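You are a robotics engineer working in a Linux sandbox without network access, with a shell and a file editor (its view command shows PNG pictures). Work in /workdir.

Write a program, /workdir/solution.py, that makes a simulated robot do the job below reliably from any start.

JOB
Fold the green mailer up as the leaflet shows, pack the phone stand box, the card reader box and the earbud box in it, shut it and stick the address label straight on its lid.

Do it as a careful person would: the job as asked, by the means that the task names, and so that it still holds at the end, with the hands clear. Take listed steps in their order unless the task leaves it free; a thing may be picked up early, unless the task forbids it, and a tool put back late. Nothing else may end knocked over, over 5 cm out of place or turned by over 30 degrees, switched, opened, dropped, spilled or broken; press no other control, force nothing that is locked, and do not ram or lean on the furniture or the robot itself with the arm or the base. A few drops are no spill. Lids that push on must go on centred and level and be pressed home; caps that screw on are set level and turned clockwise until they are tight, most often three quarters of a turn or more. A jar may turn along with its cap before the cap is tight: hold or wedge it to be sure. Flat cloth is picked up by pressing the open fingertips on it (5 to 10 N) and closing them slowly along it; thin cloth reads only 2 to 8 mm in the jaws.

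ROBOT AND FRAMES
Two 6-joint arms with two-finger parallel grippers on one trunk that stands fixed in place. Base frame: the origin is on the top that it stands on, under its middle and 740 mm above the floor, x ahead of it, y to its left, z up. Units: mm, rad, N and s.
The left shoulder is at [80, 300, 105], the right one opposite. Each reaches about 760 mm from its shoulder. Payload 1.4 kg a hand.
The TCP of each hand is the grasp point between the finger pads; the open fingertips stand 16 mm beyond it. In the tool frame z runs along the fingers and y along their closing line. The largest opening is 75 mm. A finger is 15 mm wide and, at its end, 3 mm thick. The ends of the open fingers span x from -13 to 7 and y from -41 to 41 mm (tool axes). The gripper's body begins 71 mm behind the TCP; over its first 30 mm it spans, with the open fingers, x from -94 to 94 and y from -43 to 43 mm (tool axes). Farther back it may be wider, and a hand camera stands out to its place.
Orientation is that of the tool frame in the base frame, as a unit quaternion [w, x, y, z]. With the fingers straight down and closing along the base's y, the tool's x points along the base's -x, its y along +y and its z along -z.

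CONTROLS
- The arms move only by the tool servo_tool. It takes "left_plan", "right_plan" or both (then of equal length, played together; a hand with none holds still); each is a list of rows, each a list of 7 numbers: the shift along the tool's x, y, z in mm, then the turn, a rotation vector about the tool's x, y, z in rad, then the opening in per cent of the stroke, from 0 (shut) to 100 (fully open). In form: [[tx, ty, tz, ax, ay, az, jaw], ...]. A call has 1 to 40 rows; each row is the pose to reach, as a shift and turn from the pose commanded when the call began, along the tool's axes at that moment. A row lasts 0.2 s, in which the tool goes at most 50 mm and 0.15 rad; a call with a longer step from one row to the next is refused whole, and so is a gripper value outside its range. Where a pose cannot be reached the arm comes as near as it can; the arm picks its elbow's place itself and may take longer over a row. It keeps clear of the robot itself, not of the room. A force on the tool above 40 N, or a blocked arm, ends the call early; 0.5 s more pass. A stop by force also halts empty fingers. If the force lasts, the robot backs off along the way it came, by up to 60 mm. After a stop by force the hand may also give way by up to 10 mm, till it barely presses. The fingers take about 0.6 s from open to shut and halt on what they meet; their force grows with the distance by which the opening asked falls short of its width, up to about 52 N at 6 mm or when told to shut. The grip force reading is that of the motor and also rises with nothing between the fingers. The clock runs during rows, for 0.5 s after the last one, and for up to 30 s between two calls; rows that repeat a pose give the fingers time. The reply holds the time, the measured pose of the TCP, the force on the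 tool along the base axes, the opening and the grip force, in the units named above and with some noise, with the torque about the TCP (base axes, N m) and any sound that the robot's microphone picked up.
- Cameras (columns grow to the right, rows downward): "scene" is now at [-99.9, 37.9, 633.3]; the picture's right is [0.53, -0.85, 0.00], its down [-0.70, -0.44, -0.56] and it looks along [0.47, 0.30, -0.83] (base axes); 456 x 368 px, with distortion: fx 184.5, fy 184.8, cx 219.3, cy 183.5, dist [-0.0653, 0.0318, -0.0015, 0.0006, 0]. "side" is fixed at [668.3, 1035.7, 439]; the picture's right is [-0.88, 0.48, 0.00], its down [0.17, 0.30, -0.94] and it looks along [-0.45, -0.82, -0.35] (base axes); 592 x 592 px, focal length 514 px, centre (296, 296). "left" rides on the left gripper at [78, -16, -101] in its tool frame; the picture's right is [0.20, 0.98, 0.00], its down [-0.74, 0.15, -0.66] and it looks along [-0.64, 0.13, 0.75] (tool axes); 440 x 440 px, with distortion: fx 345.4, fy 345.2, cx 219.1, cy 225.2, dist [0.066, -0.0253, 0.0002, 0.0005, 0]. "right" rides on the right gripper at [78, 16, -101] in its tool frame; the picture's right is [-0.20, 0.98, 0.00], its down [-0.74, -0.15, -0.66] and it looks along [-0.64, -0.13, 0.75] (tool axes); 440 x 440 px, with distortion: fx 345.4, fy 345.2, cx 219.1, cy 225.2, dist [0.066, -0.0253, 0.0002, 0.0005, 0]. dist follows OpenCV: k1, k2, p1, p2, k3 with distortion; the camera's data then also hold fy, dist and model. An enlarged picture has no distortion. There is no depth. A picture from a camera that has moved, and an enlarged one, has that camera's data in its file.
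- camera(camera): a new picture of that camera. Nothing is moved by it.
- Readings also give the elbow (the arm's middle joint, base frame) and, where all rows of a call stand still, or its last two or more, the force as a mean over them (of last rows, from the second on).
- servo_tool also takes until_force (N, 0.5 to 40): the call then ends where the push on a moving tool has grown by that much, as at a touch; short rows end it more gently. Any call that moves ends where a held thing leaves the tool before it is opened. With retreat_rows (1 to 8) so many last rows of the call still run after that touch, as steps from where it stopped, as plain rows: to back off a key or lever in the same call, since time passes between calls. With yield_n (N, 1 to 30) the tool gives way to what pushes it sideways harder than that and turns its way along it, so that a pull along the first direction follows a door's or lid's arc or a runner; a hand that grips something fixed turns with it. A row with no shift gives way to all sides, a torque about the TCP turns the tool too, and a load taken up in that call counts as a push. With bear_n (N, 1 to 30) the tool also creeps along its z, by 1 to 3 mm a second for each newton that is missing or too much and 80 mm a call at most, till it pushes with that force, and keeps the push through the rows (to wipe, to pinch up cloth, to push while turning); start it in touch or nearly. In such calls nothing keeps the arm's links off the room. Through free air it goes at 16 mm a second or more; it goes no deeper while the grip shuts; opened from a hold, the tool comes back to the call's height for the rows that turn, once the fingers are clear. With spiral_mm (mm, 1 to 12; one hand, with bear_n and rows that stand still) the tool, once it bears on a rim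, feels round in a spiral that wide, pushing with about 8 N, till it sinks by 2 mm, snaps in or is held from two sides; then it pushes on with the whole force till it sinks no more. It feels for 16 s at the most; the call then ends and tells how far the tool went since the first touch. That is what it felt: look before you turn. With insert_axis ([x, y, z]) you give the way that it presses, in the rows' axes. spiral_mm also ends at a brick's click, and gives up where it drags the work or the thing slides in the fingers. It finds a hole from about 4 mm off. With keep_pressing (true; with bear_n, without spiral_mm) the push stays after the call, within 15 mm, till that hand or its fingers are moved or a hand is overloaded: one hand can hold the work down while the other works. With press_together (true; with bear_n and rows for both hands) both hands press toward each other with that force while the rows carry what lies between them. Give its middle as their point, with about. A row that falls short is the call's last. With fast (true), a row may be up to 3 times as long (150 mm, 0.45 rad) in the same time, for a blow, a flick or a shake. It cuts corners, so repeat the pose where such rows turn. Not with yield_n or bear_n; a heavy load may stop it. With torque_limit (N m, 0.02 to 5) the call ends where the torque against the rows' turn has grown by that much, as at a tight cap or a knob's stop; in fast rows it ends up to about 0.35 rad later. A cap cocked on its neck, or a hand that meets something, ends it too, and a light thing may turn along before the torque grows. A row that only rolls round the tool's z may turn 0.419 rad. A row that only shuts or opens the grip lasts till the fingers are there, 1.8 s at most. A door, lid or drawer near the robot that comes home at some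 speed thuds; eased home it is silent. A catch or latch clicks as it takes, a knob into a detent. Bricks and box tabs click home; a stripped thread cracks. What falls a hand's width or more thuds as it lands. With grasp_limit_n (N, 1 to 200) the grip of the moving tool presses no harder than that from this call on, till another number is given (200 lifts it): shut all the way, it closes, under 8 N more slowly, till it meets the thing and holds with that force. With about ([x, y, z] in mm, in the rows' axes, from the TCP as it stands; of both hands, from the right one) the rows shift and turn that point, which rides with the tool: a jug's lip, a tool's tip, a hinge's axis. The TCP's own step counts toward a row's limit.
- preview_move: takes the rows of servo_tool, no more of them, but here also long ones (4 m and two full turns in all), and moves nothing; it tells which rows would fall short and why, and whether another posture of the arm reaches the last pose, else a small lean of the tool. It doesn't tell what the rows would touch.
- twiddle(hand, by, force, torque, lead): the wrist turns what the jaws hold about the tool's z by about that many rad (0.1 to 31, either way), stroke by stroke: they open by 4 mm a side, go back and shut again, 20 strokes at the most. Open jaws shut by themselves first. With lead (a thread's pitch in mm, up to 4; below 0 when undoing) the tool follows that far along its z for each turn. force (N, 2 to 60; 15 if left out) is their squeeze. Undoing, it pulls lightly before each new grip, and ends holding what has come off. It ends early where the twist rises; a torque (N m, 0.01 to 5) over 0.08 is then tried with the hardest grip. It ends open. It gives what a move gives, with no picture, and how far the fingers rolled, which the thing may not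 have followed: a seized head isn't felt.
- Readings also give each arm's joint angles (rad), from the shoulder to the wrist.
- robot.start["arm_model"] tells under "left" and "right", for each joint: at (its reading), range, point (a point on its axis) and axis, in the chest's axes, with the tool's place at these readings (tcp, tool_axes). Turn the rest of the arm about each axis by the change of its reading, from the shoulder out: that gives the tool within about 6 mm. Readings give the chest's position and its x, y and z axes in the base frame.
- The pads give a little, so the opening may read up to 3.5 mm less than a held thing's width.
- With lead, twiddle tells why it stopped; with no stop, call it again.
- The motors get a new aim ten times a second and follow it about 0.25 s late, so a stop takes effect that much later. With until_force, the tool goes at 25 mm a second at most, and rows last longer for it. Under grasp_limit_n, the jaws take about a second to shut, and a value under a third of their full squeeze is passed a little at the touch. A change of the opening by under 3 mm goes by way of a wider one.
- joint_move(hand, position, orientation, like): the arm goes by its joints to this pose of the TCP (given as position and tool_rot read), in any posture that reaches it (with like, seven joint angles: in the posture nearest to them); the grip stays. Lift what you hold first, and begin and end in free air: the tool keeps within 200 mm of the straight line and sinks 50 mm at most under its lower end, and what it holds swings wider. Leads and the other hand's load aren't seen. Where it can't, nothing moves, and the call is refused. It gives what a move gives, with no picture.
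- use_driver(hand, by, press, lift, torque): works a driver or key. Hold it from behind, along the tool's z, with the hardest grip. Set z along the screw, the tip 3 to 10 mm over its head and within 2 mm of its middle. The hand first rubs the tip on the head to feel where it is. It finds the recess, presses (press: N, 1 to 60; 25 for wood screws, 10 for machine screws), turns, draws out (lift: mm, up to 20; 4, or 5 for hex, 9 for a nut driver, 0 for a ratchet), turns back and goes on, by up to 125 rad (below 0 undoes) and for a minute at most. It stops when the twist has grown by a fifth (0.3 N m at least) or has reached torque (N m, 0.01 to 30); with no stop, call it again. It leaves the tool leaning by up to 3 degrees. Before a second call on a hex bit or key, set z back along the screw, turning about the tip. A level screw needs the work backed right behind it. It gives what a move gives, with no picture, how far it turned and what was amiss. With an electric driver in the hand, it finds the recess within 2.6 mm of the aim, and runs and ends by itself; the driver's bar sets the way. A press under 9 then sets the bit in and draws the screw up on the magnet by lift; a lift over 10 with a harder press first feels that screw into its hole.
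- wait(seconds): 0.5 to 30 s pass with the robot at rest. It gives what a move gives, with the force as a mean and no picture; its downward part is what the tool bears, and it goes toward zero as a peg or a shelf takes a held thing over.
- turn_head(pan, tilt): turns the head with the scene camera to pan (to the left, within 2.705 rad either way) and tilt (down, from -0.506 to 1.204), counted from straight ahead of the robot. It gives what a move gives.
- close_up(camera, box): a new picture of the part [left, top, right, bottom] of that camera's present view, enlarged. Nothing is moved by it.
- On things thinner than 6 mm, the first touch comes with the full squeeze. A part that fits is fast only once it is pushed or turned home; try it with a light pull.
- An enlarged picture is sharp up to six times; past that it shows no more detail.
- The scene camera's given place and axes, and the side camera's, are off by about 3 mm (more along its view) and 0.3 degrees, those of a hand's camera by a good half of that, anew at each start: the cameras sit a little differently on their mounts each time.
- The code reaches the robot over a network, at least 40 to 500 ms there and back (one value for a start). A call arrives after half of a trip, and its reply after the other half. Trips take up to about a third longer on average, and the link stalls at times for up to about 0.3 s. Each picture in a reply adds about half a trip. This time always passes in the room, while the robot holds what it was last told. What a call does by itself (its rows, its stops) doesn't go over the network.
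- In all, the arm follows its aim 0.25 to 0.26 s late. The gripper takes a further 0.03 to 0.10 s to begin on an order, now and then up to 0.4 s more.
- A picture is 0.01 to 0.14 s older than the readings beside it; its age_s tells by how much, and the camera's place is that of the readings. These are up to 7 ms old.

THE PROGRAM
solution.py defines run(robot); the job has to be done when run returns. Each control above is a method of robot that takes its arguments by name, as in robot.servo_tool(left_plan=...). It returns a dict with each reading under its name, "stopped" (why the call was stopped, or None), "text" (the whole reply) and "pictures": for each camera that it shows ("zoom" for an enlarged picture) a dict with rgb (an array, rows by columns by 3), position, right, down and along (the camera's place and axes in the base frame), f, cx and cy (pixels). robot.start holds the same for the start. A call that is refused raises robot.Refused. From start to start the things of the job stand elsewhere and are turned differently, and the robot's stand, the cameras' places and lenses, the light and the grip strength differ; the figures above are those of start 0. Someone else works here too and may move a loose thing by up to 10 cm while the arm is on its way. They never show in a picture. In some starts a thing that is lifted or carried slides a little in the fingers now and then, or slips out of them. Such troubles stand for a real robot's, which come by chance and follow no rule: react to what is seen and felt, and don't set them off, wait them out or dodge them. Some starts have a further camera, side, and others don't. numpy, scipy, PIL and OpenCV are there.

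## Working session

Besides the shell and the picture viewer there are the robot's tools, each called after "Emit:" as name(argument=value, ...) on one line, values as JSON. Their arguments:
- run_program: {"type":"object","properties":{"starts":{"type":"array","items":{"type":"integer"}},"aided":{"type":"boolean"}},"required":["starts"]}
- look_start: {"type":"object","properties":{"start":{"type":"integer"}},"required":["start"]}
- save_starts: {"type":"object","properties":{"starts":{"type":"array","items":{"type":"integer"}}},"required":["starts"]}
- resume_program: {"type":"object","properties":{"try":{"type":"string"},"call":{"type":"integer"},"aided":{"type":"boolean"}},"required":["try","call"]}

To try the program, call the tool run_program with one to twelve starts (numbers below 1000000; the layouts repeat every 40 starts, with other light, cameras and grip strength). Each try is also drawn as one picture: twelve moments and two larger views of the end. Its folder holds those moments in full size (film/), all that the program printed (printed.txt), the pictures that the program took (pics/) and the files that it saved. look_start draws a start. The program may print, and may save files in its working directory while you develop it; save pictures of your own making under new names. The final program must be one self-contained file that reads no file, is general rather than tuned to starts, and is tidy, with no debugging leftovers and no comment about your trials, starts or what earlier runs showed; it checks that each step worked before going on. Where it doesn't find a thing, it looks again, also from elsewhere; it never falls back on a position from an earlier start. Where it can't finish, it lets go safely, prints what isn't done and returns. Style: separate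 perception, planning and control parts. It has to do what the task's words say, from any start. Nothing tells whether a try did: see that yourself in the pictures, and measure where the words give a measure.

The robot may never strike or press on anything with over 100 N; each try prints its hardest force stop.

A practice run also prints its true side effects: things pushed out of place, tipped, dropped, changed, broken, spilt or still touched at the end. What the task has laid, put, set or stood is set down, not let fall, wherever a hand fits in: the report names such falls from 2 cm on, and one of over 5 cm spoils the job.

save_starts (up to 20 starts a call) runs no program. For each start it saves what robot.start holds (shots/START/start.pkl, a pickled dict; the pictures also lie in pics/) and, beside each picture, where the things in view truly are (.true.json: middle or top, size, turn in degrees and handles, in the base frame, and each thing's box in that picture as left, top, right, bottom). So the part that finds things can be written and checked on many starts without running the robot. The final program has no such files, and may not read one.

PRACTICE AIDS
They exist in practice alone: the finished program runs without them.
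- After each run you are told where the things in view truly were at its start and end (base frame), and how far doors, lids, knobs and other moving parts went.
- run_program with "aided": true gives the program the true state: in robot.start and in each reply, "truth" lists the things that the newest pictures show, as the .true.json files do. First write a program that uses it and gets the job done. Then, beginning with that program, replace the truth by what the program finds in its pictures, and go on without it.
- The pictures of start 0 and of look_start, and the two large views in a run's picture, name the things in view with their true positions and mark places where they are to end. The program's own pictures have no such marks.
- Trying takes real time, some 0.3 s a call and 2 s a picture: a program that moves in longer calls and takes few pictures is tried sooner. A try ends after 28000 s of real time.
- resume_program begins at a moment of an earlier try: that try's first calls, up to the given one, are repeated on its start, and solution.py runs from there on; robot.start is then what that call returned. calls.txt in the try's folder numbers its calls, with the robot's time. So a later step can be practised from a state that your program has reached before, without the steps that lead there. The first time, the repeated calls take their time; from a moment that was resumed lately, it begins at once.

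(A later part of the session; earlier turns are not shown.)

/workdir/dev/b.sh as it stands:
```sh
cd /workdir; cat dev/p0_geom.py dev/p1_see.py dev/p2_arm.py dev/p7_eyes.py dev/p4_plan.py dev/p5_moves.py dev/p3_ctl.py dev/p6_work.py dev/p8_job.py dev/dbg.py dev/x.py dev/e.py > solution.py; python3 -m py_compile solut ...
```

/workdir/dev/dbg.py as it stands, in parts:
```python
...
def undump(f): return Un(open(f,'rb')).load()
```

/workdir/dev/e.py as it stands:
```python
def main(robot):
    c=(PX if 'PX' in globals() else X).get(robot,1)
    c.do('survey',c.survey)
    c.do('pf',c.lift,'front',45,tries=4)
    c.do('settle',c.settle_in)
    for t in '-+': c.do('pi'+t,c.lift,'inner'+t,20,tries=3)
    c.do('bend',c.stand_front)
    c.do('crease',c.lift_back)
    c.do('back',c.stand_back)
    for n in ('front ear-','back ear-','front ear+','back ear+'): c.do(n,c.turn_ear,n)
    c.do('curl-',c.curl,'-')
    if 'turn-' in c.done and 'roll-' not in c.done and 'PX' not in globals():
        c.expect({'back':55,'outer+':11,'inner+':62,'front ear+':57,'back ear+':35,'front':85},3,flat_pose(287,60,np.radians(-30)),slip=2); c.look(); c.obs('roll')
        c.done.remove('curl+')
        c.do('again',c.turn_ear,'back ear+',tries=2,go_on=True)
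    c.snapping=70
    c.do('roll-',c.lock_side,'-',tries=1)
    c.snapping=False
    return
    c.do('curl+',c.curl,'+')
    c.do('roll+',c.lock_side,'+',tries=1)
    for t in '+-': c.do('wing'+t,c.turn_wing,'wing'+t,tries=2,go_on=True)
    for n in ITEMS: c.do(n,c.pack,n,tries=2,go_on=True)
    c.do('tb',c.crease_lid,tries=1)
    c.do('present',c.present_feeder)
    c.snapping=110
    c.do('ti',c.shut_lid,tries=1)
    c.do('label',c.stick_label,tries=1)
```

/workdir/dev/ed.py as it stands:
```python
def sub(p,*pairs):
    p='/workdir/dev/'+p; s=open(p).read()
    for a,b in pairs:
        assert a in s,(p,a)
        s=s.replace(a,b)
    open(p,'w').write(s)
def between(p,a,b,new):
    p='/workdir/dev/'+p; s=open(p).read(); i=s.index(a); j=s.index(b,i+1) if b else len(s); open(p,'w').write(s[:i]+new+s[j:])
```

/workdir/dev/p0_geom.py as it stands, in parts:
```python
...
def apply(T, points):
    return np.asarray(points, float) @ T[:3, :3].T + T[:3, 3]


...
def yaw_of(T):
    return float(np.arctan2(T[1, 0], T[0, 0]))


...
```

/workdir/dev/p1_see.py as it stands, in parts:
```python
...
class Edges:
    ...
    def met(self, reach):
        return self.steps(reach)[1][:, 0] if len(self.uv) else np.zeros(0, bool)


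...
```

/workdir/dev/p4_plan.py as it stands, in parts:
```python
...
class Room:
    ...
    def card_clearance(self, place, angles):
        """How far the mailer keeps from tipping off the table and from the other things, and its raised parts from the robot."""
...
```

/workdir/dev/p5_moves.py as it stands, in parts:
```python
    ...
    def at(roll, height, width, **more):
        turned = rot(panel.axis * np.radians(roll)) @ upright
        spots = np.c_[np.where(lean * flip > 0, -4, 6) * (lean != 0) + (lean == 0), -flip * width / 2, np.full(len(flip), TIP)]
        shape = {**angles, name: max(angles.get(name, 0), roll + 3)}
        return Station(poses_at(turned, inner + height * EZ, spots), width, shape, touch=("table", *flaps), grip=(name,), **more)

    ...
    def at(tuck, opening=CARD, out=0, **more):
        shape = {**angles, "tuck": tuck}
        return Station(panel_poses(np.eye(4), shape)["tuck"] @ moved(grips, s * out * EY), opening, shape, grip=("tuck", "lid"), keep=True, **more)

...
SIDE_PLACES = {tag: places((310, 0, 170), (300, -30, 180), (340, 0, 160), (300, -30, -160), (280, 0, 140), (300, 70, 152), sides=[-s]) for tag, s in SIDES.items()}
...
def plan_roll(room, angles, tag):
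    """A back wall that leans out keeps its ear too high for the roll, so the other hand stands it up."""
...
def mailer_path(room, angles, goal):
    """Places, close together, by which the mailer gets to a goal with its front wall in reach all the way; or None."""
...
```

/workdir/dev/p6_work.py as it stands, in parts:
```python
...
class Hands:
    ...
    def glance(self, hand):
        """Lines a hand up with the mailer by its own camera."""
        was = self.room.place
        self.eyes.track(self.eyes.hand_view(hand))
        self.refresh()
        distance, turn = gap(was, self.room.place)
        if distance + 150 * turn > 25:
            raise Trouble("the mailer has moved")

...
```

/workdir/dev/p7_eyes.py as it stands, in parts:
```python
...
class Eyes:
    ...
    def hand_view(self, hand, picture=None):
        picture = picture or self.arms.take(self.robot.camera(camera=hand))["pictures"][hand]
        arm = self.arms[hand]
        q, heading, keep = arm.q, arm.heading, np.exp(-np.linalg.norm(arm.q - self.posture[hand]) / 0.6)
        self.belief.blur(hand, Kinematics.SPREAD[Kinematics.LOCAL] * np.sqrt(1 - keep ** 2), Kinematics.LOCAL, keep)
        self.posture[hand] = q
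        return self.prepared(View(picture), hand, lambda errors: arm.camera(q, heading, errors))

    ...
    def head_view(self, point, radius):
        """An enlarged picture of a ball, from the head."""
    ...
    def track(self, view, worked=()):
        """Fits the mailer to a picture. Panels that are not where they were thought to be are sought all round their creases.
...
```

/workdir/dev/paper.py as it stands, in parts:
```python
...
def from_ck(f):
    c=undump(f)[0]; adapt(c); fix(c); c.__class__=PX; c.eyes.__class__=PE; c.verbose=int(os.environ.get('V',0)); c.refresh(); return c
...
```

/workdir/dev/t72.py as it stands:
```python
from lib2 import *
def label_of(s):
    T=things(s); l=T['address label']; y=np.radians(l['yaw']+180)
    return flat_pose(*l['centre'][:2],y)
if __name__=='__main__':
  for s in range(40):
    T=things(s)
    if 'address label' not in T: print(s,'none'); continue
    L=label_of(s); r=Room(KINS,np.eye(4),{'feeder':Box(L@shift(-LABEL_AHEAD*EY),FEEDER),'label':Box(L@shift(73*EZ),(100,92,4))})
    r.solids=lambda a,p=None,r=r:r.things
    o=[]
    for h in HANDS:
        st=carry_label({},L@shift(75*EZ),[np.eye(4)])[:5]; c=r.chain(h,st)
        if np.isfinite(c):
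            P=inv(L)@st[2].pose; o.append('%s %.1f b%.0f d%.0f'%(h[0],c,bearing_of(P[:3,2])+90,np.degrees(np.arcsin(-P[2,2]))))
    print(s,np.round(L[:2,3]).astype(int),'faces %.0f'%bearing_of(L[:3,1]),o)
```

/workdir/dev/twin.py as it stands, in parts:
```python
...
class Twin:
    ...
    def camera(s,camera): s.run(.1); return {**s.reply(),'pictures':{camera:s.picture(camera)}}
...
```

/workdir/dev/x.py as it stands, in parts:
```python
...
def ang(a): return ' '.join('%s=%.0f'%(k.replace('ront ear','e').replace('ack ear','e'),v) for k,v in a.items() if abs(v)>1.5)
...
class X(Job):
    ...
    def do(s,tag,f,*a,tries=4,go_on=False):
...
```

```bash
cd /workdir/dev; cat t75.py; sed -n 217,346p p4_plan.py; sed -n 526,560p p5_moves.py
```

```text
from lib2 import *
from multiprocessing import Pool
A={n:0 for n in CARD_SHAPE.creases}; A.update({'front':86,'back':73,'front ear+':87,'back ear+':87,'front ear-':87,'back ear-':88,'outer-':54,'top-':3,'inner-':23,'inner+':23})
def f(y):
    o='%4d '%y
    for x in (260,300,340):
        for yy in (-90,-30,30,90):
            r=Room(KINS,flat_pose(x,yy,np.radians(y)),{})
            if r.card_clearance(r.place,A)<3: o+=' x    '; continue
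            p=plan_roll(r,A,'-'); o+=' %s%4.1f'%(p.hand[0],p.cost) if p else ' -    '
        o+=' |'
    return o
for o in Pool(2).imap(f,range(-180,180,20)): print(o,flush=True)
class Station:
    """One stop of a move: the tool poses to choose from, in the mailer's frame, and what holds there."""

    def __init__(self, poses, opening, angles, touch=(), grip=(), push=None, spot=(0, 0, TIP), bias=0.0, tag=None, keep=False, press=0.0):
        self.poses, self.opening, self.angles = poses, opening, angles
        self.touch, self.grip, self.push, self.spot, self.tag = touch, grip, push, np.array(spot, float), tag
        self.bias = np.broadcast_to(bias, len(poses))
        self.keep = keep  # the choice made at the station before holds here too
        self.place = None  # where the mailer lies by then, if it is moved
        self.things = {}  # the things that have been moved by then
        self.press = press  # how hard the fingertips are pressed down
        self.swing = 1.2  # how far a joint may turn on the way here
        self.pose = None

    def like(self, poses, **changes):
        other = Station(poses, self.opening, self.angles, self.touch, self.grip, None, self.spot, keep=True)
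        other.__dict__.update(changes)
        return other


class Room:
    """The arms' models, the mailer's place and the other things, as a plan sees them."""

    def __init__(self, kins, place, things):
        self.kins, self.place, self.things = kins, place, things
        self.table, self.fixtures = np.float32(rectangle(2000, 2000)), {}
        self.filled = 0.0  # how high the boxes are piled in the mailer
        self.caution = 0.0  # how much more room the arms leave the robot

    def solids(self, angles, place=None):
        place = self.place if place is None else place
        pile = {"pile": Box(place @ PILE, (100, 55, self.filled))} if self.filled else {}
        return {**self.fixtures, **self.things, **pile, **card_solids(place, angles)}

    def at(self, place):
        """The same room with the mailer lying elsewhere."""
        room = copy.copy(self)
        room.place = place
        return room

    def without(self, *names):
        room = copy.copy(self)
        room.things = {name: thing for name, thing in self.things.items() if name not in names}
        return room

    def inland(self, point):
        """How far a point lies within the table's edge."""
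        return cv2.pointPolygonTest(self.table, (float(point[0]), float(point[1])), True)

    def card_clearance(self, place, angles):
        """How far the mailer keeps from tipping off the table and from the other things, and its raised parts from the robot."""
        fixed = np.vstack([POLE, [(*kin.base[:2], z, r) for kin in self.kins.values() for z, r in ((45, 50), (105, 68))]])
        loose = [np.linspace(thing.corners, np.roll(thing.corners, 2, 0), 5).reshape(-1, 3) for thing in self.things.values()]
        loose = np.vstack([np.zeros((0, 3)), *loose, *[np.maximum(points * [1, 1, 0.5], points * [1, 1, 0]) for points in loose]])
        points = blank_points(place, angles)
        least = min(self.inland(apply(place, (-20, 0, 0))) - 40, FAR, *(
            solid.clearance(points, np.zeros(len(points)))[1].min(initial=FAR) for solid in self.fixtures.values()))
        for solid in card_solids(place, angles).values():
            balls = np.vstack([np.c_[loose, np.zeros(len(loose))], fixed[:len(fixed) * (solid.corners[:, 2].max() > 12)]])
            least = solid.clearance(balls[:, :3], balls[:, 3])[1].min(initial=least)
        return least

    def standing_room(self, angles, box):
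        """How far a box on the table keeps from the robot's feet and all other things."""
        rim = np.linspace(box.corners[::2], np.roll(box.corners[::2], 1, 0), 6).reshape(-1, 3) + EZ
        feet = np.vstack([POLE[:1], *[[(*xyz, 42) for xyz in foot_plate(kin)] for kin in self.kins.values()]])
        least = (np.linalg.norm(rim[:, None, :2] - feet[:, :2], axis=2) - feet[:, 3]).min()
        for solid in self.solids(angles).values():
            least = solid.clearance(rim, np.zeros(len(rim)))[1].min(initial=least)
        return min(least, self.inland(box.middle) - 40)

    def place_at(self, station):
        return self.place if station.place is None else station.place

    def rate(self, hand, station, which, balls=()):
        """The cost of some of a station's poses, endless where they cannot be taken, and their joint angles."""
        kin, T = self.kins[hand], self.place_at(station) @ station.poses[which]
        q, slack = kin.solve(T)[0], kin.slack(T)
        cost = np.full(len(T), np.inf)
        ok = np.flatnonzero((slack > 0.04) & (np.abs(q[:, 4] - np.pi / 2) < 1.35) & np.isfinite(station.bias[which]))
        if len(ok):
            centres = arm_balls(kin, q[ok], station.opening)
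            free = clearance(centres, {**self.solids(station.angles, station.place), **station.things}, station.touch, station.grip)
            ok, centres, free = ok[free > 0], centres[free > 0], free[free > 0]
        if len(ok):
            if station.press:
                centres = arm_balls(kin, q[ok] + kin.yielding(q[ok], -station.press * EZ, station.spot), station.opening)
            apart = robot_clearance(kin, centres, balls) - self.caution
            cost[ok] = np.where(apart > 0, 3 * np.exp(-free / 5) + 3 * np.exp(-np.abs(apart) / 9), np.inf)
            cost[ok] += 2 * np.exp(-slack[ok] / 0.08) + station.bias[which][ok]
        return cost, q

    def chain(self, hand, stations, balls=(), turn=0.42):
        """Picks one pose at each station so that the tool turns little between them. Returns the cost."""
        trail, which, total, q = [], None, None, None
        for before, station in zip([None] + stations, stations):
            if before is None:
                which, origin = np.arange(len(station.poses)), None
                total, q = self.rate(hand, station, which, balls)
            elif station.keep:
                cost, q_now = self.rate(hand, station, which, balls)
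                origin, total, q = np.arange(len(which)), total + np.where(np.abs(q_now - q).max(1) < station.swing, cost, np.inf), q_now
            else:
                a, b = before.poses[which, :3, :3].reshape(-1, 9), station.poses[:, :3, :3].reshape(-1, 9)
                apart = np.sqrt(np.maximum(3 - a @ b.T, 0))
                which = np.flatnonzero(apart.min(0) < turn)
                cost, q_now = self.rate(hand, station, which, balls)
                which, cost, q_now = (v[np.isfinite(cost)] for v in (which, cost, q_now))
                apart = apart[:, which]
                jump = np.abs(q[:, None, 3:] - q_now[None, :, 3:]).max(2)
                ways = np.where((apart < turn) & (jump < 0.8), total[:, None] + 6 * apart ** 2 + 2 * jump ** 2, np.inf)
                origin, total, q = ways.argmin(0), ways.min(0) + cost, q_now
            best = np.argsort(total)[:250]
            best = best[np.isfinite(total[best])]
            if not len(best):
                self.stuck, self.trail = len(trail), trail
                return np.inf
            which, total, q = which[best], total[best], q[best]
            trail.append((which, None if origin is None else origin[best]))
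        at = 0
        for station, (which, origin) in zip(stations[::-1], trail[::-1]):
            station.pose = station.poses[which[at]]
            at = None if origin is None else origin[at]
        return total[0] / len(stations)

    def sweep(self, hand, stations):
        """The balls that an arm passes through at its chosen poses."""
        kin = self.kins[hand]
        return thinned(np.vstack([coarse(arm_balls(kin, kin.solve(self.place_at(s) @ s.pose)[0], s.opening)) for s in stations]))

def apart(a, b):
    """How far the mailer's parts go between two places, roughly."""
    return np.hypot(*(a - b)[:2, 3]) + 150 * abs(wrap(yaw_of(a) - yaw_of(b)))


def mailer_path(room, angles, goal):
    """Places, close together, by which the mailer gets to a goal with its front wall in reach all the way; or None."""
    least, held = min(room.card_clearance(room.place, angles) - 0.5, 2), slide_by_wall(angles, [goal])[3]

    def passable(place):
        held.place = place
        return room.card_clearance(place, angles) >= least and any(np.isfinite(room.rate(hand, held, slice(None))[0]).any() for hand in HANDS)

    def leg(a, b):
        path = [blend(a, b, t) for t in np.linspace(0, 1, 2 + int(apart(a, b) / 35))[1:]]
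        return path if all(map(passable, path)) else None

    def options(a):
        ends = [goal] + [shift((x, y, 0)) @ a @ flat_pose(0, 0, yaw) for x, y, yaw in itertools.product((-45, 0, 45), (-45, 0, 45), (-0.35, 0, 0.35))]
        return [(10 + apart(a, b), b, lambda b=b: leg(a, b)) for b in ends]

    legs = best_first(room.place, options, lambda place: apart(place, goal) - 0.01, 500) if passable(goal) else None
    return legs and [place for each in legs for place in each]


def plan_slide(room, angles, path):
    """Plans to move the mailer as far along a path as one grip allows."""
    for count in sorted({int(np.ceil(share * len(path))) for share in (1, 0.8, 0.62, 0.45, 0.3, 0.15)}, reverse=True):
        plan = plan_move(room, lambda side: [slide_by_wall(angles, path[:count])])
        if plan:
            return plan
    return None


def plan_transfer(room, angles, name, targets, rise=40 * EZ):
```

View /workdir/runs/062_start25/s25_headroll.png

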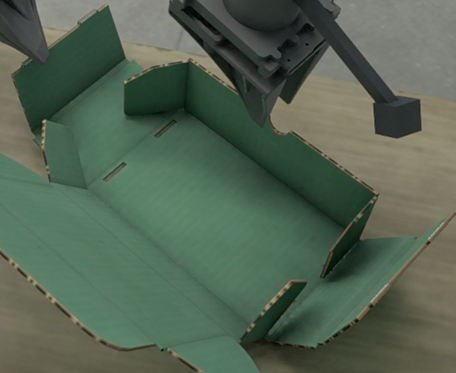

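```bash
cd /workdir/dev; cat > t76.py <<'E'
from paper import *
c=from_ck(glob.glob('/workdir/runs/062_start25/ck_again*')[0]); A=c.angles; print(ang(A))
for be in (31,50,70,87):
  for P in SIDE_PLACES['-'][:4]:
    r=c.room.at(P); B={**A,'back ear+':be}; p=plan_roll(r,B,'-')
    print(be,np.round(P[:2,3]),round(np.degrees(yaw_of(P))),'%.0f'%r.card_clearance(P,B),p and (p.hand,round(p.cost,1)),getattr(r,'stuck',None), be==87 and bool(mailer_path(c.room,B,P)))
E
python3 t76.py
```

```text
front=85 back=53 fe+=56 be+=31 outer+=10 inner+=63 fe-=87 be-=87 outer-=51 top-=3 inner-=22
31 [310.   0.] 170 25 None 4 False
31 [300. -30.] -180 25 None 4 False
31 [340.   0.] 160 25 None 4 False
31 [300. -30.] -160 25 None 4 False
50 [310.   0.] 170 25 None 4 False
50 [300. -30.] -180 25 None 4 False
50 [340.   0.] 160 25 None 4 False
50 [300. -30.] -160 25 None 4 False
70 [310.   0.] 170 25 ('left', np.float64(0.7)) 0 False
70 [300. -30.] -180 25 ('left', np.float64(0.8)) 0 False
70 [340.   0.] 160 25 ('left', np.float64(0.7)) 0 False
70 [300. -30.] -160 25 ('left', np.float64(0.7)) 0 False
87 [310.   0.] 170 25 ('left', np.float64(0.7)) 0 True
87 [300. -30.] -180 25 ('left', np.float64(0.7)) 0 True
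87 [340.   0.] 160 25 ('left', np.float64(0.7)) 0 True
87 [300. -30.] -160 25 ('left', np.float64(0.7)) 0 True
```

```bash
cd /workdir/dev; cat > t77.py <<'E'
from lib2 import *
for k in range(69,77):
    v,b,s,a,ta,ok,tr=undump('/workdir/runs/062_start25/v%03d.pkl'%k)
    m=[t for t in tr if t['name']=='green mailer']
    print(k,v.source,np.round(b[:3]*[1,1,57.3],1),np.round(s[:3]*[1,1,57.3],1) if np.ndim(s)==1 else '',np.round(a[:3]*[1,1,57.3],1),m and (m[0]['centre'],m[0]['yaw']))
E
python3 t77.py; grep -n 'def track' -A48 p7_eyes.py
```

```text
69 scene [287.  60. -30.] [2. 2. 1.] [286.7  60.6 -30. ] ([287.0, 60.0, 2.0], 60.0)
70 right [286.7  60.6 -30. ] [0.9 0.9 0.2] [277.7  67.4 -25.1] ([280.0, 63.0, 2.0], 65.0)
71 left [277.7  67.4 -25.1] [4.4 5.5 2. ] [279.3  69.3 -25.8] ([280.0, 66.0, 2.0], 65.0)
72 scene [279.3  69.3 -25.8] [2.7 1.9 1. ] [280.3  67.8 -24.9] ([280.0, 66.0, 2.0], 65.0)
73 scene [280.3  67.8 -24.9] [1.  1.  0.2] [280.3  67.6 -24.9] ([280.0, 66.0, 2.0], 65.0)
74 right [280.3  67.6 -24.9] [0.9 0.9 0.2] [279.3  72.6 -24.3] ([274.0, 52.0, 2.0], 65.0)
75 left [279.3  72.6 -24.3] [10.8 23.2  2.2] [279.3  72.6 -24.3] ([273.0, 52.0, 2.0], 66.0)
76 scene [279.3  72.6 -24.3] [10.8 23.2  2.2] [273.5  53.3 -24.5] ([273.0, 52.0, 2.0], 66.0)
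298:    def track(self, view, worked=()):
299-        """Fits the mailer to a picture. Panels that are not where they were thought to be are sought all round their creases.
300-
301-        So are those just worked on, if the picture does not show them. A mailer that fits nowhere near is sought farther off."""
302-        self.belief.blur("mailer", [0.5, 0.5, 0.003], slice(3))
303-        before = copy.deepcopy(self.belief)
304-        good = self.fit(view, "mailer")
305-        for part, name in enumerate(CARD_SHAPE.creases, 1):
306-            met = self.belief.met[self.belief.sought == part]
307-            if (met.sum() < max(8, 0.75 * len(met)) if name in worked else good and len(met) >= 10 and met.mean() < 0.3):
308-                if self.seek_panel(view, name, before, good):
309-                    good = True
310-                elif good and met.sum() < 0.5 * len(met):
311-                    self.belief.put("mailer", before["mailer"][2 + part], before.spread("mailer")[2 + part], 2 + part)
312-        if not good and len(self.belief.met) >= 30:
313-            self.belief.blur("mailer", [40, 40, 0.15], slice(3))
314-            good = self.fit(view, "mailer", rough=True) and self.belief.met.mean() > 0.6
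315-            if not good:
316-                self.recall(before)
317-        return good
318-
319-    def seek_panel(self, view, name, before, good):
320-        """Tries a crease at all its angles. If one fits clearly better, the picture is fitted anew from the belief before it."""
321-        at, tried, scores = CARD_SHAPE.creases.index(name), np.arange(-30, 140, 3.0), []
322-        values, fitted = self.belief["mailer"], self.belief
323-        beyond = [3 + i for i, each in enumerate(CARD_SHAPE.creases) if PANELS[each].parent == name]
324-        values[beyond] = before["mailer"][beyond]
325-        for values[3 + at] in tried:
326-            scores.append(agreement(Edges(view, CARD_SHAPE, view.pose, CARD_SHAPE.poses(values)).met(2.5 if good else 6)))
327-        self.belief = copy.deepcopy(before)
328-        self.belief.put("mailer", tried[np.argmax(scores)], 5, 3 + at)
329-        better = self.fit(view, "mailer") and agreement(self.belief.met) > agreement(fitted.met) + 10
330-        met = self.belief.met[self.belief.sought == 1 + at]
331-        if better and met.sum() >= max(8, 0.6 * len(met)):
332-            before.put("mailer", self.belief["mailer"][3 + at], 5, 3 + at)
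333-            return True
334-        self.recall(fitted)
335-        view.pose = view.eye(fitted[view.source])
336-        return False
337-
338-    def doubt(self, name):
339-        """By how many degrees a crease's angle is in doubt."""
340-        return self.belief.spread("mailer")[3 + CARD_SHAPE.creases.index(name)]
341-
342-    def recall(self, belief):
343-        self.belief = belief
344-        for hand in HANDS:
345-            self.arms[hand].kin.adopt(belief[hand])
346-
```

```bash
cd /workdir/dev; sed -n 1,172p p4_plan.py; sed -n 348,440p p4_plan.py; grep -v '^camera\|close_up' ../runs/062_start25/calls.txt | sed -n '500,530p' | cut -c1-150
```

```text
# ----------------------------------------------------------------------------
# Planning, part 1: what is in the way. Things are prisms, the robot is balls.
# ----------------------------------------------------------------------------

FAR = 25.0  # clearances are not told apart beyond this
PILE = flat_pose(7, 0, np.pi / 2, CARD)  # where the boxes are piled in the mailer


class Solid:
    """A convex outline drawn out along the z of a pose."""

    def __init__(self, T, outline, low, high):
        self.pose, self.outline, self.low, self.high = T, np.asarray(outline, float), low, high
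        self.back = inv(T).astype(np.float32)
        self.normals = (FAN.T @ self.back[:2, :3]).astype(np.float32)
        self.extents = ((self.outline - self.back[:2, 3]) @ FAN).max(0).astype(np.float32)[:, None]
        self.middle = apply(T, [*self.outline.mean(0), (low + high) / 2])
        self.radius = np.hypot(np.linalg.norm(self.outline - self.outline.mean(0), axis=1).max(), (high - low) / 2)

    @property
    def corners(self):
        return apply(self.pose, [(*xy, z) for xy in self.outline for z in (self.low, self.high)])

    def clearance(self, centres, radii):
        """Which balls come near, and how near."""
        rise = np.abs(centres @ self.back[2, :3] + (self.back[2, 3] - (self.low + self.high) / 2)) - (self.high - self.low) / 2
        near = np.flatnonzero(rise - radii < FAR)
        rise = rise[near]
        aside = (self.normals @ centres[near].T - self.extents).max(0)
        return near, np.where((rise > 0) & (aside > 0), np.hypot(rise, aside), np.maximum(rise, aside)) - radii[near]


def rectangle(length, width):
    return np.array([(1, 1), (-1, 1), (-1, -1), (1, -1)]) * [length / 2, width / 2]


class Box(Solid):
    """A box of a length, width and height that stands on the plane of its pose."""

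    def __init__(self, T, size):
        super().__init__(T, rectangle(*size[:2]), 0, size[2])
        self.size = size


def card_solids(place, angles):
    return {name: Solid(T, PANELS[name].outline, 0, CARD) for name, T in panel_poses(place, angles).items()}


def card_balls(place, angles):
    """Rows of centre and radius that cover the mailer roughly."""
    solids = card_solids(place, angles).values()
    return np.array([(*(solid.middle + (corner - solid.middle) * t), 22) for solid in solids for corner in solid.corners[::2] for t in (0.3, 0.65, 1)])


def hand_balls():
    """Rows of x, y, z in the tool frame with the jaws shut, radius, and the side of the finger that carries the ball."""
    balls = []
    for side in (1, -1):
        corners = finger_points(0, side).reshape(len(FINGER), 4, 3)
        for z in (TIP, 8, 0, -8, -16, -24, -33, -42, -51):
            section = np.array([[np.interp(-z, -FINGER[:, 0], corners[:, i, k]) for k in range(3)] for i in range(4)])
            points = section if z > -10 else [*section, section[[0, 2]].mean(0), section[[1, 3]].mean(0)]
            balls += [(*p, 0, side) for p in points]
        balls += [(x, side * 13, -58, 14, side) for x in (-82, -57, -31, -5)]
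    balls += [(x, y, -68, 14, 0) for x in (-85, -57, -31, -5) for y in (-31, 0, 31)]
    balls += [(-44, 0, z, 34, 0) for z in (-100, -130, -160)] + [(-82, 0, -88, 22, 0)]
    return np.array(balls, float)


HAND = hand_balls()
ARM_RADII = np.array([20, 7, 7, 7, 7, 35, 35, 32, 36, 34, 34, 34, 34, 38, 46, 38, 38, 38, 40])
TIP_RANGE = np.r_[TIP - HAND[:, 2], np.full(len(ARM_RADII), 120.0)]
# Balls are blown up the more, the farther they are from the fingertips, for the doubt in their place.
RADII = (np.r_[HAND[:, 3], ARM_RADII] + np.clip(TIP_RANGE / 25, 0, 4)).astype(np.float32)
IS_TIP = TIP_RANGE < 10
IS_FINGER = np.r_[HAND[:, 4] != 0, np.zeros(len(ARM_RADII), bool)] & (TIP_RANGE < 62)
COARSE = np.flatnonzero((RADII > 6) | (TIP_RANGE == 0) | (TIP_RANGE == 24) | (TIP_RANGE == 49))
POLE = np.array([(0, 0, 20, 48), (0, 0, 65, 38)] + [(-155 * t, 0, 100 + 430 * t, 24) for t in np.linspace(0, 1, 16)]
                + [(-160, 0, 570, 25), (-150, 0, 630, 75)], float)


def arm_balls(kin, q, opening):
    """Centres of the balls of hand and arm, for true joint angles."""
    T, places, turns = kin.chain(q)
    local = HAND[:, :3] + np.outer(HAND[:, 4], EY) * opening / 2
    camera = np.array([84, -17 * kin.side, -108])
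    local = np.vstack([local, camera, np.linspace((56, -13 * kin.side, -109), (2, -5 * kin.side, -110), 4)])
    hand = local @ np.swapaxes(T[..., :3, :3], -1, -2) + T[..., None, :3, 3]
    shoulder, elbow, wrist, centre = (places[..., i, :] for i in range(1, 5))
    under = -kin.side * turns[..., 4, :]
    fore = (wrist - elbow) / np.hypot(kin.FORE, kin.CRANK)
    crank = elbow + 58 * np.cross(fore, turns[..., 2, :]) + 25 * fore
    links = [centre - 55 * under, centre - 85 * under, (wrist + centre) / 2 - 35 * under, wrist]
    links += [wrist + (crank - wrist) * t for t in (0.2, 0.4, 0.6, 0.8, 1.0)] + [elbow]
    links += [elbow + (shoulder - elbow) * t for t in (0.25, 0.5, 0.75, 1.0)]
    return np.concatenate([hand, np.stack(links, -2)], -2).astype(np.float32)


def coarse(centres):
    """Rows of centre and radius that stand for an arm, in one pose or many, as an obstacle."""
    centres = centres[..., COARSE, :]
    return np.c_[centres.reshape(-1, 3), np.broadcast_to(np.maximum(RADII[COARSE], 10), centres.shape[:-1]).ravel()]


def distance_to_balls(points, balls):
    """How far each point lies from the nearest of some balls."""
    power = np.c_[-2 * balls[:, :3], (balls[:, :3] ** 2).sum(1) - (balls[:, 3] + 20) ** 2].T
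    parts = np.array_split(np.c_[points, np.ones(len(points), np.float32)], 1 + len(points) * len(balls) // 200000)
    nearest = balls[np.concatenate([(part @ power).argmin(1) for part in parts])]
    return np.linalg.norm(points - nearest[:, :3], axis=1) - nearest[:, 3]


def thinned(balls):
    """The same balls without those that nearly coincide with others."""
    return balls[np.unique(np.round(balls / [7, 7, 7, 2]), axis=0, return_index=True)[1]]


def clearance(centres, solids, touch=(), grip=()):
    """The least clearance of each of some arm poses from the table and some solids.

    The fingertips may touch what is named in `touch`, the whole fingers what is named in `grip`."""
    count = len(centres)
    flat, radii = centres.reshape(-1, 3), np.tile(RADII, count)
    least = np.minimum(flat[:, 2] - radii, FAR)
    if "table" in touch:
        least[np.tile(IS_TIP, count)] = FAR
    low, high = centres.min(0).min(0) - 60, centres.max(0).max(0) + 60
    for name, solid in solids.items():
        if np.linalg.norm(np.clip(solid.middle, low, high) - solid.middle) < solid.radius:
            near, free = solid.clearance(flat, radii)
            if name in touch or name in grip:
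                free[(IS_FINGER if name in grip else IS_TIP)[near % len(RADII)]] = FAR
            least[near] = np.minimum(least[near], free)
    return least.reshape(count, -1).min(1)


def ball_clearance(centres, balls):
    """The least clearance of each of some arm poses from some lists of balls."""
    free = distance_to_balls(centres[:, COARSE].reshape(-1, 3), np.vstack(balls).astype(np.float32))
    return (free.reshape(len(centres), -1) - np.maximum(RADII[COARSE], 10)).min(1)


def load_clearance(T, load, solids, balls=()):
    """The least clearance of some points of the tool frame, in each of some tool poses."""
    points = (load @ np.swapaxes(T[:, :3, :3], 1, 2) + T[:, None, :3, 3]).reshape(-1, 3).astype(np.float32)
    balls = np.vstack([POLE, *balls])
    least = np.minimum(points[:, 2], (np.linalg.norm(points[:, None] - balls[:, :3], axis=2) - balls[:, 3]).min(1))
    for solid in solids.values():
        near, free = solid.clearance(points, np.zeros(len(points)))
        least[near] = np.minimum(least[near], free)
    return np.minimum(least.reshape(len(T), -1).min(1), FAR)


def foot_plate(kin):
    return np.float32([(kin.base[0] + 5, kin.base[1] + y, 20) for y in np.linspace(-130, 130, 7)])


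def robot_clearance(kin, centres, balls=()):
    """How far each arm pose keeps from the pole and some balls, and its hand from its own foot plate and upper arm."""
    mine = COARSE[COARSE < len(HAND) + 7]
    plate = foot_plate(kin)
    column = np.concatenate([centres[:, -4:], np.broadcast_to(plate, (len(centres), *plate.shape))], 1)
    distance = np.linalg.norm(centres[:, mine, None] - column[:, None], axis=-1) - np.float32([48, 48, 48, 68] + [50] * len(plate))
    return np.minimum((distance.min(2) - RADII[mine]).min(1), ball_clearance(centres, [POLE, *balls]))


# ----------------------------------------------------------------------------
# Planning, part 2: choosing tool poses and ways through free air
# ----------------------------------------------------------------------------

def best_first(start, options, remaining, budget):
    """The steps that lead from a place on the table to one where nothing remains to be gone, or None.

    options(place) gives the cost, the end and the maker of each step; only so many makers are asked."""
    order, seen = itertools.count(), set()
    queue = [(0, next(order), 0, start, [], None)]
    while queue and budget:
        _, _, spent, place, steps, make = heapq.heappop(queue)
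        cell = (*np.round(place[:2, 3] / 20), round(yaw_of(place) / 0.12))
        if cell in seen and remaining(place) > 0:
            continue
        if make:
            steps, budget = steps + [make()], budget - 1
            if steps[-1] is None:
                continue
        if remaining(place) <= 0:
            return steps
        seen.add(cell)
        for cost, end, make in options(place):
            heapq.heappush(queue, (spent + cost + 2 * remaining(end), next(order), spent + cost, end, steps, make))
    return None


def route(kin, start, goal, openings, solids, balls, rng, caution, load=None):
    """True joint angles and jaw openings to pass through from start to goal in free air, or None.

    A tree of free ways grows from either end till the two meet. The load is points of what the hand carries, in the tool frame."""
    swings, ends = np.array([450, 450, 400, 300, 220, 130]), np.array([start, goal])

    def free(q, opening):
        centres = arm_balls(kin, q, opening)
        least = np.minimum(clearance(centres, solids), robot_clearance(kin, centres, balls) - 6 - caution)
        return least if load is None else np.minimum(least, load_clearance(kin.forward(q), load, solids, balls))

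    def advance(a, b, jaws):
        """The free part of the straight way between two postures, and whether that is all of it."""
        q = np.linspace(a, b, 2 + int(np.abs(a - b) @ swings / 22))
        wanted = np.minimum((at_ends - 1.5 + np.abs(q[:, None] - ends) @ swings / 30).min(1), 13)
        for first in range(0, len(q), 20):
            part = slice(first, first + 20)
            blocked = np.any([free(q[part], jaw) < wanted[part] for jaw in set(jaws)], 0)
            if blocked.any():
                return q[:first + blocked.argmax()], False
        return q, True

    def aim(end, count):
        """A posture to grow towards: at first one that is drawn back or raised, later any."""
        q = trees[end][rng.integers(len(trees[end])) * (count > 5)][0]
        if count < 6 or rng.random() < 0.4:
            T = kin.forward(q)
            way = (60 * EZ - 30 * T[:3, 2], -70 * T[:3, 2], 150 * EZ)[count // 2] if count < 6 else rng.normal(40 * EZ, 70)
            q = kin.solve(shift(way) @ T)[0]
        else:
            q = q + (ends[1 - end] - q) * rng.random() + rng.normal((0, -0.25, 0, 0, 0, 0), (0.5, 0.4, 0.5, 0.6, 0.6, 0.7))
        return np.clip(q, np.maximum(kin.low + 0.06, [-9, -9, -9, -9, 0.22, -9]), np.minimum(kin.high - 0.06, [9, 9, 9, 9, 2.92, 9]))

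    def nearest(tree, q):
        return tree[np.argmin([np.linalg.norm((node[0] - q) * swings) for node in tree])]

    def branch(node):
        return [node] + branch(node[2]) if node else []

    at_ends = np.array([free(ends[[end]], openings[end])[0] for end in (0, 1)])
    trees = [[(ends[end], openings[end], None)] for end in (0, 1)]
    way = [trees[0][0], trees[1][0]] if advance(start, goal, openings)[1] else None
    for count in range(700 * (way is None)):
        end = count % 2
        target = aim(end, count)
        parent = nearest(trees[end], target)
        q, whole = advance(parent[0], target, [openings[end]])
        if whole or len(q) > 4:
            trees[end].append((q[-1 if whole else -2], openings[end], parent))
            pair = [trees[end][-1], nearest(trees[1 - end], trees[end][-1][0])]
            q, whole = advance(pair[1][0], pair[0][0], openings)
            if whole:
                way = branch(pair[end])[::-1] + branch(pair[1 - end])
                break
            if len(q) > 4:
                trees[1 - end].append((q[-2], openings[1 - end], pair[1]))
    stops, at = [], 0
    while way and at < len(way) - 1:
        at = next(i for i in range(len(way) - 1, at, -1) if i == at + 1 or advance(way[at][0], way[i][0], (way[at][1], way[i][1]))[1])
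        stops.append(way[at][:2])
    return stops or None
```

View /workdir/runs/062_start25/film.png

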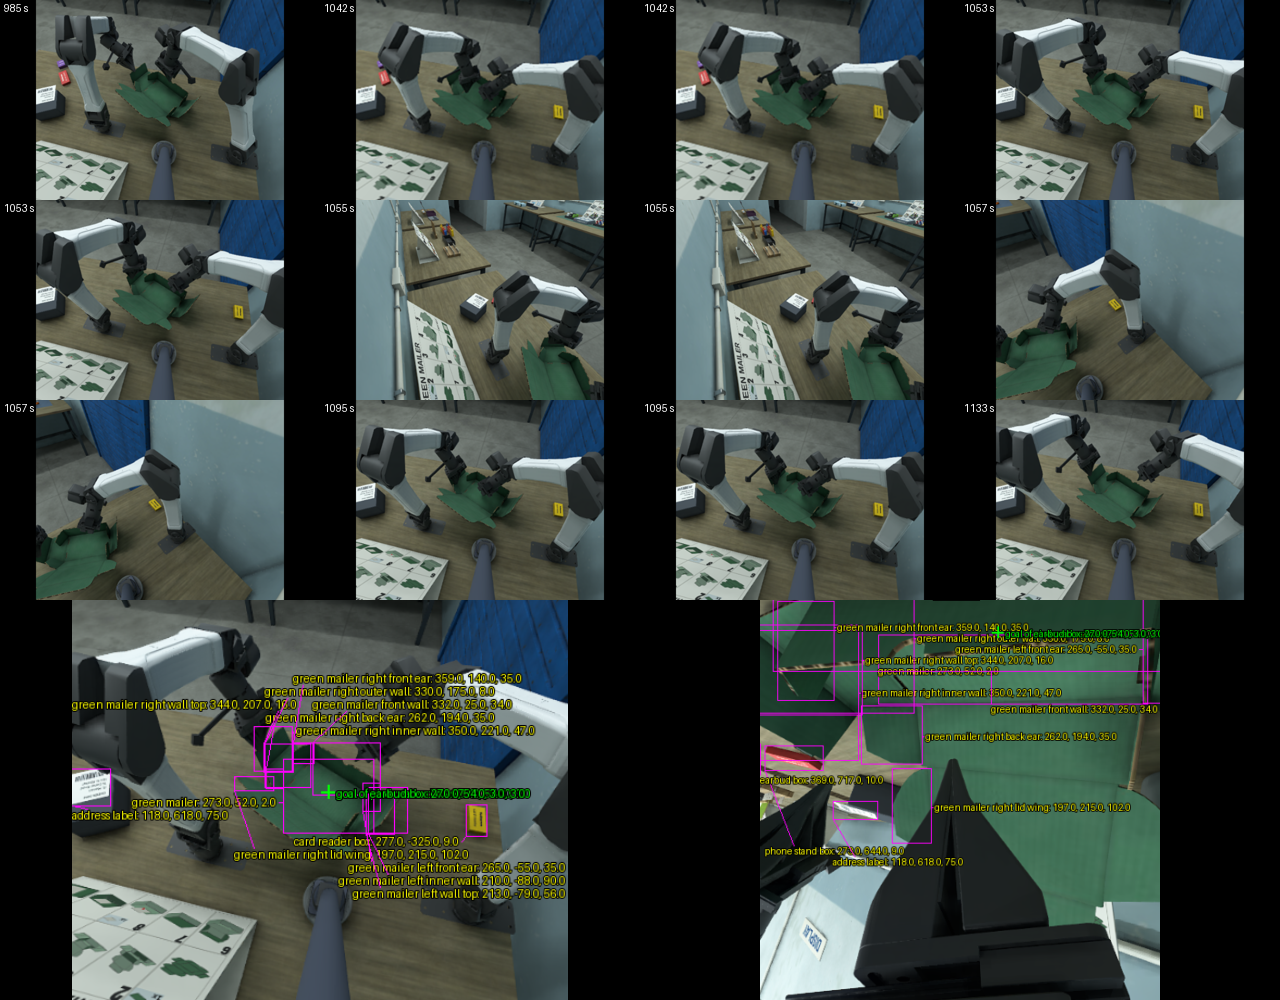

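```bash
cd /workdir/dev; cat > e1.py <<'E'
from ed import *
sub('p6_work.py',('''        """Lines a hand up with the mailer by its own camera."""
        was = self.room.place
        self.eyes.track(self.eyes.hand_view(hand))
''','''        """Lines a hand up with the mailer by its own camera, and by the head's if that shows too little."""
        was = self.room.place
        if not self.eyes.track(self.eyes.hand_view(hand)) or self.eyes.belief.met.sum() < 45:
            self.eyes.track(self.eyes.head_view(apply(was, (-50, 0, 40)), 230))
'''))
sub('e.py',("c.do('again',c.turn_ear,'back ear+',tries=2,go_on=True)","c.snapping=110; c.do('again',c.turn_ear,'back ear+',tries=3,go_on=True)"))
E
python3 e1.py; cd ..; sh dev/b.sh; sed -n 150,297p dev/p7_eyes.py
```

```text
        self.bare, self.white = np.zeros((2, *np.ceil((self.HIGH - self.LOW) / self.CELL).astype(int)), bool)
        self.front = place[:3, 0]

    def add(self, view):
        off = np.linalg.norm(view.shares - view.shares[..., 1:2] - self.tint, axis=2).astype(np.float32)
        off, clear = top_view(view, off, 0, self.LOW, self.HIGH, self.CELL)
        self.bare |= cv2.morphologyEx((clear & (off < 0.035)).astype(np.uint8), cv2.MORPH_OPEN, np.ones((3, 3))) > 0
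        self.white |= clear & (top_view(view, view.colour("white"), 0, self.LOW, self.HIGH, self.CELL)[0] > 0.02)

    def cells(self, xy):
        return np.clip(np.round((np.asarray(xy)[..., :2] - self.LOW) / self.CELL).astype(int), 0, np.array(self.bare.shape) - 1)

    def outline(self):
        """The table's outline: the hull of the larger bare patches."""
        _, patches, stats, _ = cv2.connectedComponentsWithStats(self.bare.astype(np.uint8))
        cells = np.argwhere(self.bare & (stats[patches, 4] > 80))
        return cv2.convexHull((self.LOW + cells * self.CELL).astype(np.float32))

    def fixtures(self):
        """The leaflet's stand, and the walls that may rise from the table's back and ends."""
        middle, size, angle = cv2.minAreaRect(self.outline())
        table, cells = flat_pose(*middle, np.radians(angle)), np.argwhere(self.white)
        on_table = (np.abs(apply(inv(table), np.c_[self.LOW + cells * self.CELL, np.zeros(len(cells))])[:, :2]) < np.array(size) / 2 - 25).all(1)
        white = np.zeros(self.white.shape, np.uint8)
        white[tuple(cells[on_table].T)] = 1
        white = cv2.morphologyEx(cv2.morphologyEx(white, cv2.MORPH_CLOSE, np.ones((7, 7))), cv2.MORPH_OPEN, np.ones((5, 5)))
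        _, patches, stats, _ = cv2.connectedComponentsWithStats(white)
        sheet = self.LOW + np.argwhere(patches == 1 + np.argmax(np.r_[stats[1:, 4], 0])) * self.CELL
        sheet, seen = np.c_[sheet, np.zeros(len(sheet))], len(sheet) > 350
        ways = np.array([sign * table[:3, int(size[1] < size[0])] for sign in (1, -1)])
        front = ways[np.argmax(ways @ (table[:3, 3] - sheet.mean(0) if seen else self.front))]
        along, found = np.cross(front, EZ), {}
        for name, out, reach in (("back wall", -front, min(size) / 2), ("end wall", along, max(size) / 2), ("other end wall", -along, max(size) / 2)):
            found[name] = Solid(pose(axes(out, x=EZ), table[:3, 3] + out * reach), rectangle(4000, 4000), 20, 2000)
        if seen:
            foot = np.percentile(sheet @ front, 99.5) + self.CELL
            ends = np.percentile(sheet[sheet @ front > foot - 70] @ along, (0, 100))
            spare = 10 + max(0, LEAFLET[0] - np.ptp(ends))
            found["leaflet"] = Solid(pose(np.column_stack([front, EZ, along]), foot * front),
                                     [(0, 0), (-0.7 * LEAFLET[1], LEAFLET[2]), (-LEAFLET[1], 0)], ends[0] - spare, ends[1] + spare)
        return found

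    def room_at(self, xy):
        """How far bare table reaches all round some points."""
        distance = cv2.distanceTransform(self.bare.astype(np.uint8), cv2.DIST_L2, 3) * self.CELL
        return distance[tuple(np.moveaxis(self.cells(xy), -1, 0))]


def best_yaw(view, shape, xy):
    patches, yaws = Patches(view, shape.colour, 110), np.radians(np.arange(0, 180, 9))
    return yaws[np.argmin([(patches.misses(shape, view.pose, shape.poses([*xy, yaw])) ** 2).sum() for yaw in yaws])]


class Eyes:
    """Takes pictures and keeps the belief up to date with them."""

    def __init__(self, arms):
        self.arms, self.robot, self.belief = arms, arms.robot, Belief()
        self.belief.put("scene", np.zeros(6), [2.5, 2.5, 5, .005, .005, .005])
        for hand in HANDS:
            self.belief.put(hand, arms[hand].kin.errors, Kinematics.SPREAD)
        self.posture = {hand: arms[hand].q for hand in HANDS}
        self.head = self.robot.start["pictures"]["scene"]

    def prepared(self, view, source, eye):
        """A view from the best-known place of its camera, with the robot blocked out."""
        view.source, view.eye, view.pose = source, eye, eye(self.belief[source])
        for hand in HANDS:
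            arm, doubt = self.arms[hand], min(2.5 + 400 * self.belief.spread(hand)[:3].min(), 12)
            view.block_hand(arm.pose, arm.opening, 3.5 if hand == source else doubt)
            balls = np.c_[arm_balls(arm.kin, arm.true_q, arm.opening), RADII][RADII > 9]
            view.block_balls(np.vstack([balls[-9:] if hand == source else balls + [0, 0, 0, doubt / 2], [(*arm.kin.base[:2], z, 45) for z in (20, 60)]]))
        view.block_balls(POLE[:-2])
        return view

    def scene_view(self, picture):
        view = View(picture)
        given = view.pose
        return self.prepared(view, "scene", lambda errors: given @ pose(rot(errors[3:]), errors[:3]))

    def hand_view(self, hand, picture=None):
        picture = picture or self.arms.take(self.robot.camera(camera=hand))["pictures"][hand]
        arm = self.arms[hand]
        q, heading, keep = arm.q, arm.heading, np.exp(-np.linalg.norm(arm.q - self.posture[hand]) / 0.6)
        self.belief.blur(hand, Kinematics.SPREAD[Kinematics.LOCAL] * np.sqrt(1 - keep ** 2), Kinematics.LOCAL, keep)
        self.posture[hand] = q
        return self.prepared(View(picture), hand, lambda errors: arm.camera(q, heading, errors))

    def turn_head(self, point):
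        pan = np.clip(np.arctan2(point[1], point[0] + 160), -2.7, 2.7)
        self.arms.take(self.robot.turn_head(pan=float(pan), tilt=float(min(np.arctan2(630, np.hypot(point[0] + 100, point[1])), 1.2))))
        return self.whole_view()

    def whole_view(self):
        self.head = self.arms.take(self.robot.camera(camera="scene"))["pictures"]["scene"]
        return self.scene_view(self.head)

    def head_view(self, point, radius):
        """An enlarged picture of a ball, from the head."""
        points = point + radius * np.vstack([np.eye(3), -np.eye(3)[:2]])
        head = View(self.head)
        if not head.shows(head.project(points), 0).all():
            head = self.turn_head(point)
        uv = np.clip(head.project(points), 0, head.size)
        half = min(max(np.ptp(uv, axis=0).max() / 2, 36), head.size.min() / 2)
        middle = np.clip((uv.min(0) + uv.max(0)) / 2, half, head.size - half)
        box = [int(v) for v in (*(middle - half), *(middle + half))]
        return self.scene_view(self.arms.take(self.robot.close_up(camera="scene", box=box))["pictures"]["zoom"])

    def fit(self, view, name, rough=False):
        good = self.belief.fit(view, name, rough)
        self.recall(self.belief)
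        return good

    def find_box(self, view, name):
        """Looks for a box anywhere in a picture; one from the head is enlarged for it."""
        shape, known = SHAPES[name], name in self.belief
        for xy in search_box(view, shape, self.belief[name] if known else None)[:3]:
            if shape is LABEL and feeder_side(view, xy, best_yaw(view, shape, xy))[1] < 0.5:
                continue
            close = self.head_view(np.r_[xy, shape.foot], 0.5 * shape.size[0] + 50) if view.source == "scene" else view
            xy = [*search_box(close, shape, xy), xy][0]
            yaw, was = best_yaw(close, shape, xy), self.belief[name][2] if known else 0.0
            yaw = was + wrap(yaw - was, np.pi / 2 if shape.size[0] == shape.size[1] else np.pi)
            before = copy.deepcopy(self.belief)
            self.belief.put(name, [*xy, feeder_side(close, xy, yaw)[0] if shape is LABEL else yaw], [12, 12, 0.2])
            if self.fit(close, name, rough=shape is not LABEL):
                return True
            self.recall(before)
        return False

    def sees_top(self, view, name, T):
        """Whether most of a box's top, in some pose, shows the box's colour."""
        shape = SHAPES[name]
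        x, y = np.meshgrid(*[np.linspace(-0.4, 0.4, 9) * size for size in shape.size[:2]])
        uv = view.project(apply(T, np.stack([x, y, 0 * x + shape.size[2]], -1)))
        shown = view.sample(view.colour(shape.colour), uv)[view.clear(uv)]
        return len(shown) > 10 and np.mean(shown > 0.05) > 0.6

    def find_blank(self, view):
        place, share = search_mailer(view)
        if share < 0.3:
            return False
        self.belief.put("mailer", np.r_[place, np.zeros(len(CARD_SHAPE.creases))], np.r_[10, 10, 0.06, np.full(len(CARD_SHAPE.creases), 0.1)])
        self.ground = Ground(view, self.place)
        self.ground.add(view)
        return self.fit(self.head_view(apply(self.place, (-60, 0, 0)), 240), "mailer")
```

Emit:
resume_program(try="058_start25", call=501, aided=true)

```text
start 25: the program ran to its end; ended at 1164 s after 108 calls; force stops 0; side effects: order left side is still touched; order left inner is still touched; picture: runs/063_start25/film.png
truly, at the start (base frame, mm): green mailer middle [312.0, 292.0, 2.0], turned 55.0 degrees; phone stand box middle [265.0, -29.0, 9.0], turned -42.0 degrees; green mailer inside top [309.0, 295.0, 3.0], turned 55.0 degrees; card reader box middle [85.0, 73.0, 9.0], turned 162.0 degrees; earbud box middle [311.0, -148.0, 10.0], turned -135.0 degrees; address label middle [118.0, 618.0, 75.0], turned 120.0 degrees; green mailer front wall middle [389.0, 239.0, 2.0], turned to 0.0 degrees (shut 90.0, open 0.0); green mailer right front ear middle [461.0, 344.0, 2.0], turned to -0.0 degrees (shut 90.0, open 0.0); green mailer right outer wall middle [390.0, 404.0, 2.0], turned to 0.0 degrees (shut 90.0, open 0.0); green mailer right wall top middle [411.0, 433.0, 2.0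], turned to 0.0 degrees (shut 90.0, open 0.0); green mailer right inner wall middle [431.0, 462.0, 2.0], turned to 0.0 degrees (shut 90.0, open 0.0); green mailer back wall middle [235.0, 346.0, 2.0], turned to -0.0 degrees (shut 90.0, open 0.0); green mailer right back ear middle [309.0, 450.0, 2.0], turned to 0.0 degrees (shut 90.0, open 0.0); green mailer left front ear middle [316.0, 135.0, 2.0], turned to -0.0 degrees (shut 90.0, open 0.0); green mailer left outer wall middle [235.0, 181.0, 2.0], turned to 0.0 degrees (shut 90.0, open 0.0); green mailer left wall top middle [214.0, 151.0, 2.0], turned to 0.0 degrees (shut 90.0, open 0.0)
truly, at the end (base frame, mm): green mailer middle [303.0, -25.0, 2.0], turned -71.0 degrees; phone stand box middle [273.0, 644.0, 9.0], turned 44.0 degrees; green mailer inside top [307.0, -24.0, 3.0], turned -71.0 degrees; card reader box middle [277.0, -325.0, 9.0], turned 179.0 degrees; earbud box middle [369.0, 717.0, 10.0], turned -45.0 degrees; address label middle [118.0, 618.0, 75.0], turned 120.0 degrees; green mailer left front ear middle [236.0, 58.0, 35.0], turned to 89.2 degrees (shut 90.0, open 0.0); green mailer left wall top middle [270.0, 74.0, 69.0], turned to 34.5 degrees (shut 90.0, open 0.0); green mailer left inner wall middle [277.0, 53.0, 48.0], turned to 108.7 degrees (shut 90.0, open 0.0); green mailer left outer wall middle [270.0, 74.0, 34.0], turned to 87.1 degrees (shut 90.0, open 0.0); green mailer right front ear middle [301.0, -148.0, 34.0], turned to 56.2 degrees (shut 90.0, open 0.0); green mailer right back ear middle [372.0, -113.0, 35.0], turned to 79.9 degrees (shut 90.0, open 0.0); green mailer left back ear middle [306.0, 81.0, 35.0], turned to 89.1 degrees (shut 90.0, open 0.0); green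 mailer right outer wall middle [347.0, -154.0, 8.0], turned to 11.2 degrees (shut 90.0, open 0.0); green mailer right inner wall middle [361.0, -198.0, 47.0], turned to 61.3 degrees (shut 90.0, open 0.0); green mailer right wall top middle [358.0, -187.0, 15.0], turned to 2.1 degrees (shut 90.0, open 0.0)
truly, parts that move: green mailer front wall turns from 90 (shut) to 0 (open) degrees: 0 at the start, 0 to 89.5 on the way, 85.4 at the end; green mailer right front ear turns from 90 (shut) to 0 (open) degrees: -0 at the start, -0 to 56.9 on the way, 56.2 at the end; green mailer right outer wall turns from 90 (shut) to 0 (open) degrees: 0 at the start, 0 to 12.2 on the way, 11.2 at the end; green mailer right wall top turns from 90 (shut) to 0 (open) degrees: 0 at the start, 0 to 2.2 on the way, 2.1 at the end; green mailer right inner wall turns from 90 (shut) to 0 (open) degrees: 0 at the start, 0 to 62 on the way, 61.3 at the end; green mailer back wall turns from 90 (shut) to 0 (open) degrees: -0 at the start, -0 to 92 on the way, 91.9 at the end; green mailer right back ear turns from 90 (shut) to 0 (open) degrees: 0 at the start, 0 to 137.5 on the way, 79.9 at the end; green mailer left front ear turns from 90 (shut) to 0 (open) degrees: -0 at the start, -0 to 90.3 on the way, 89.2 at the end
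```

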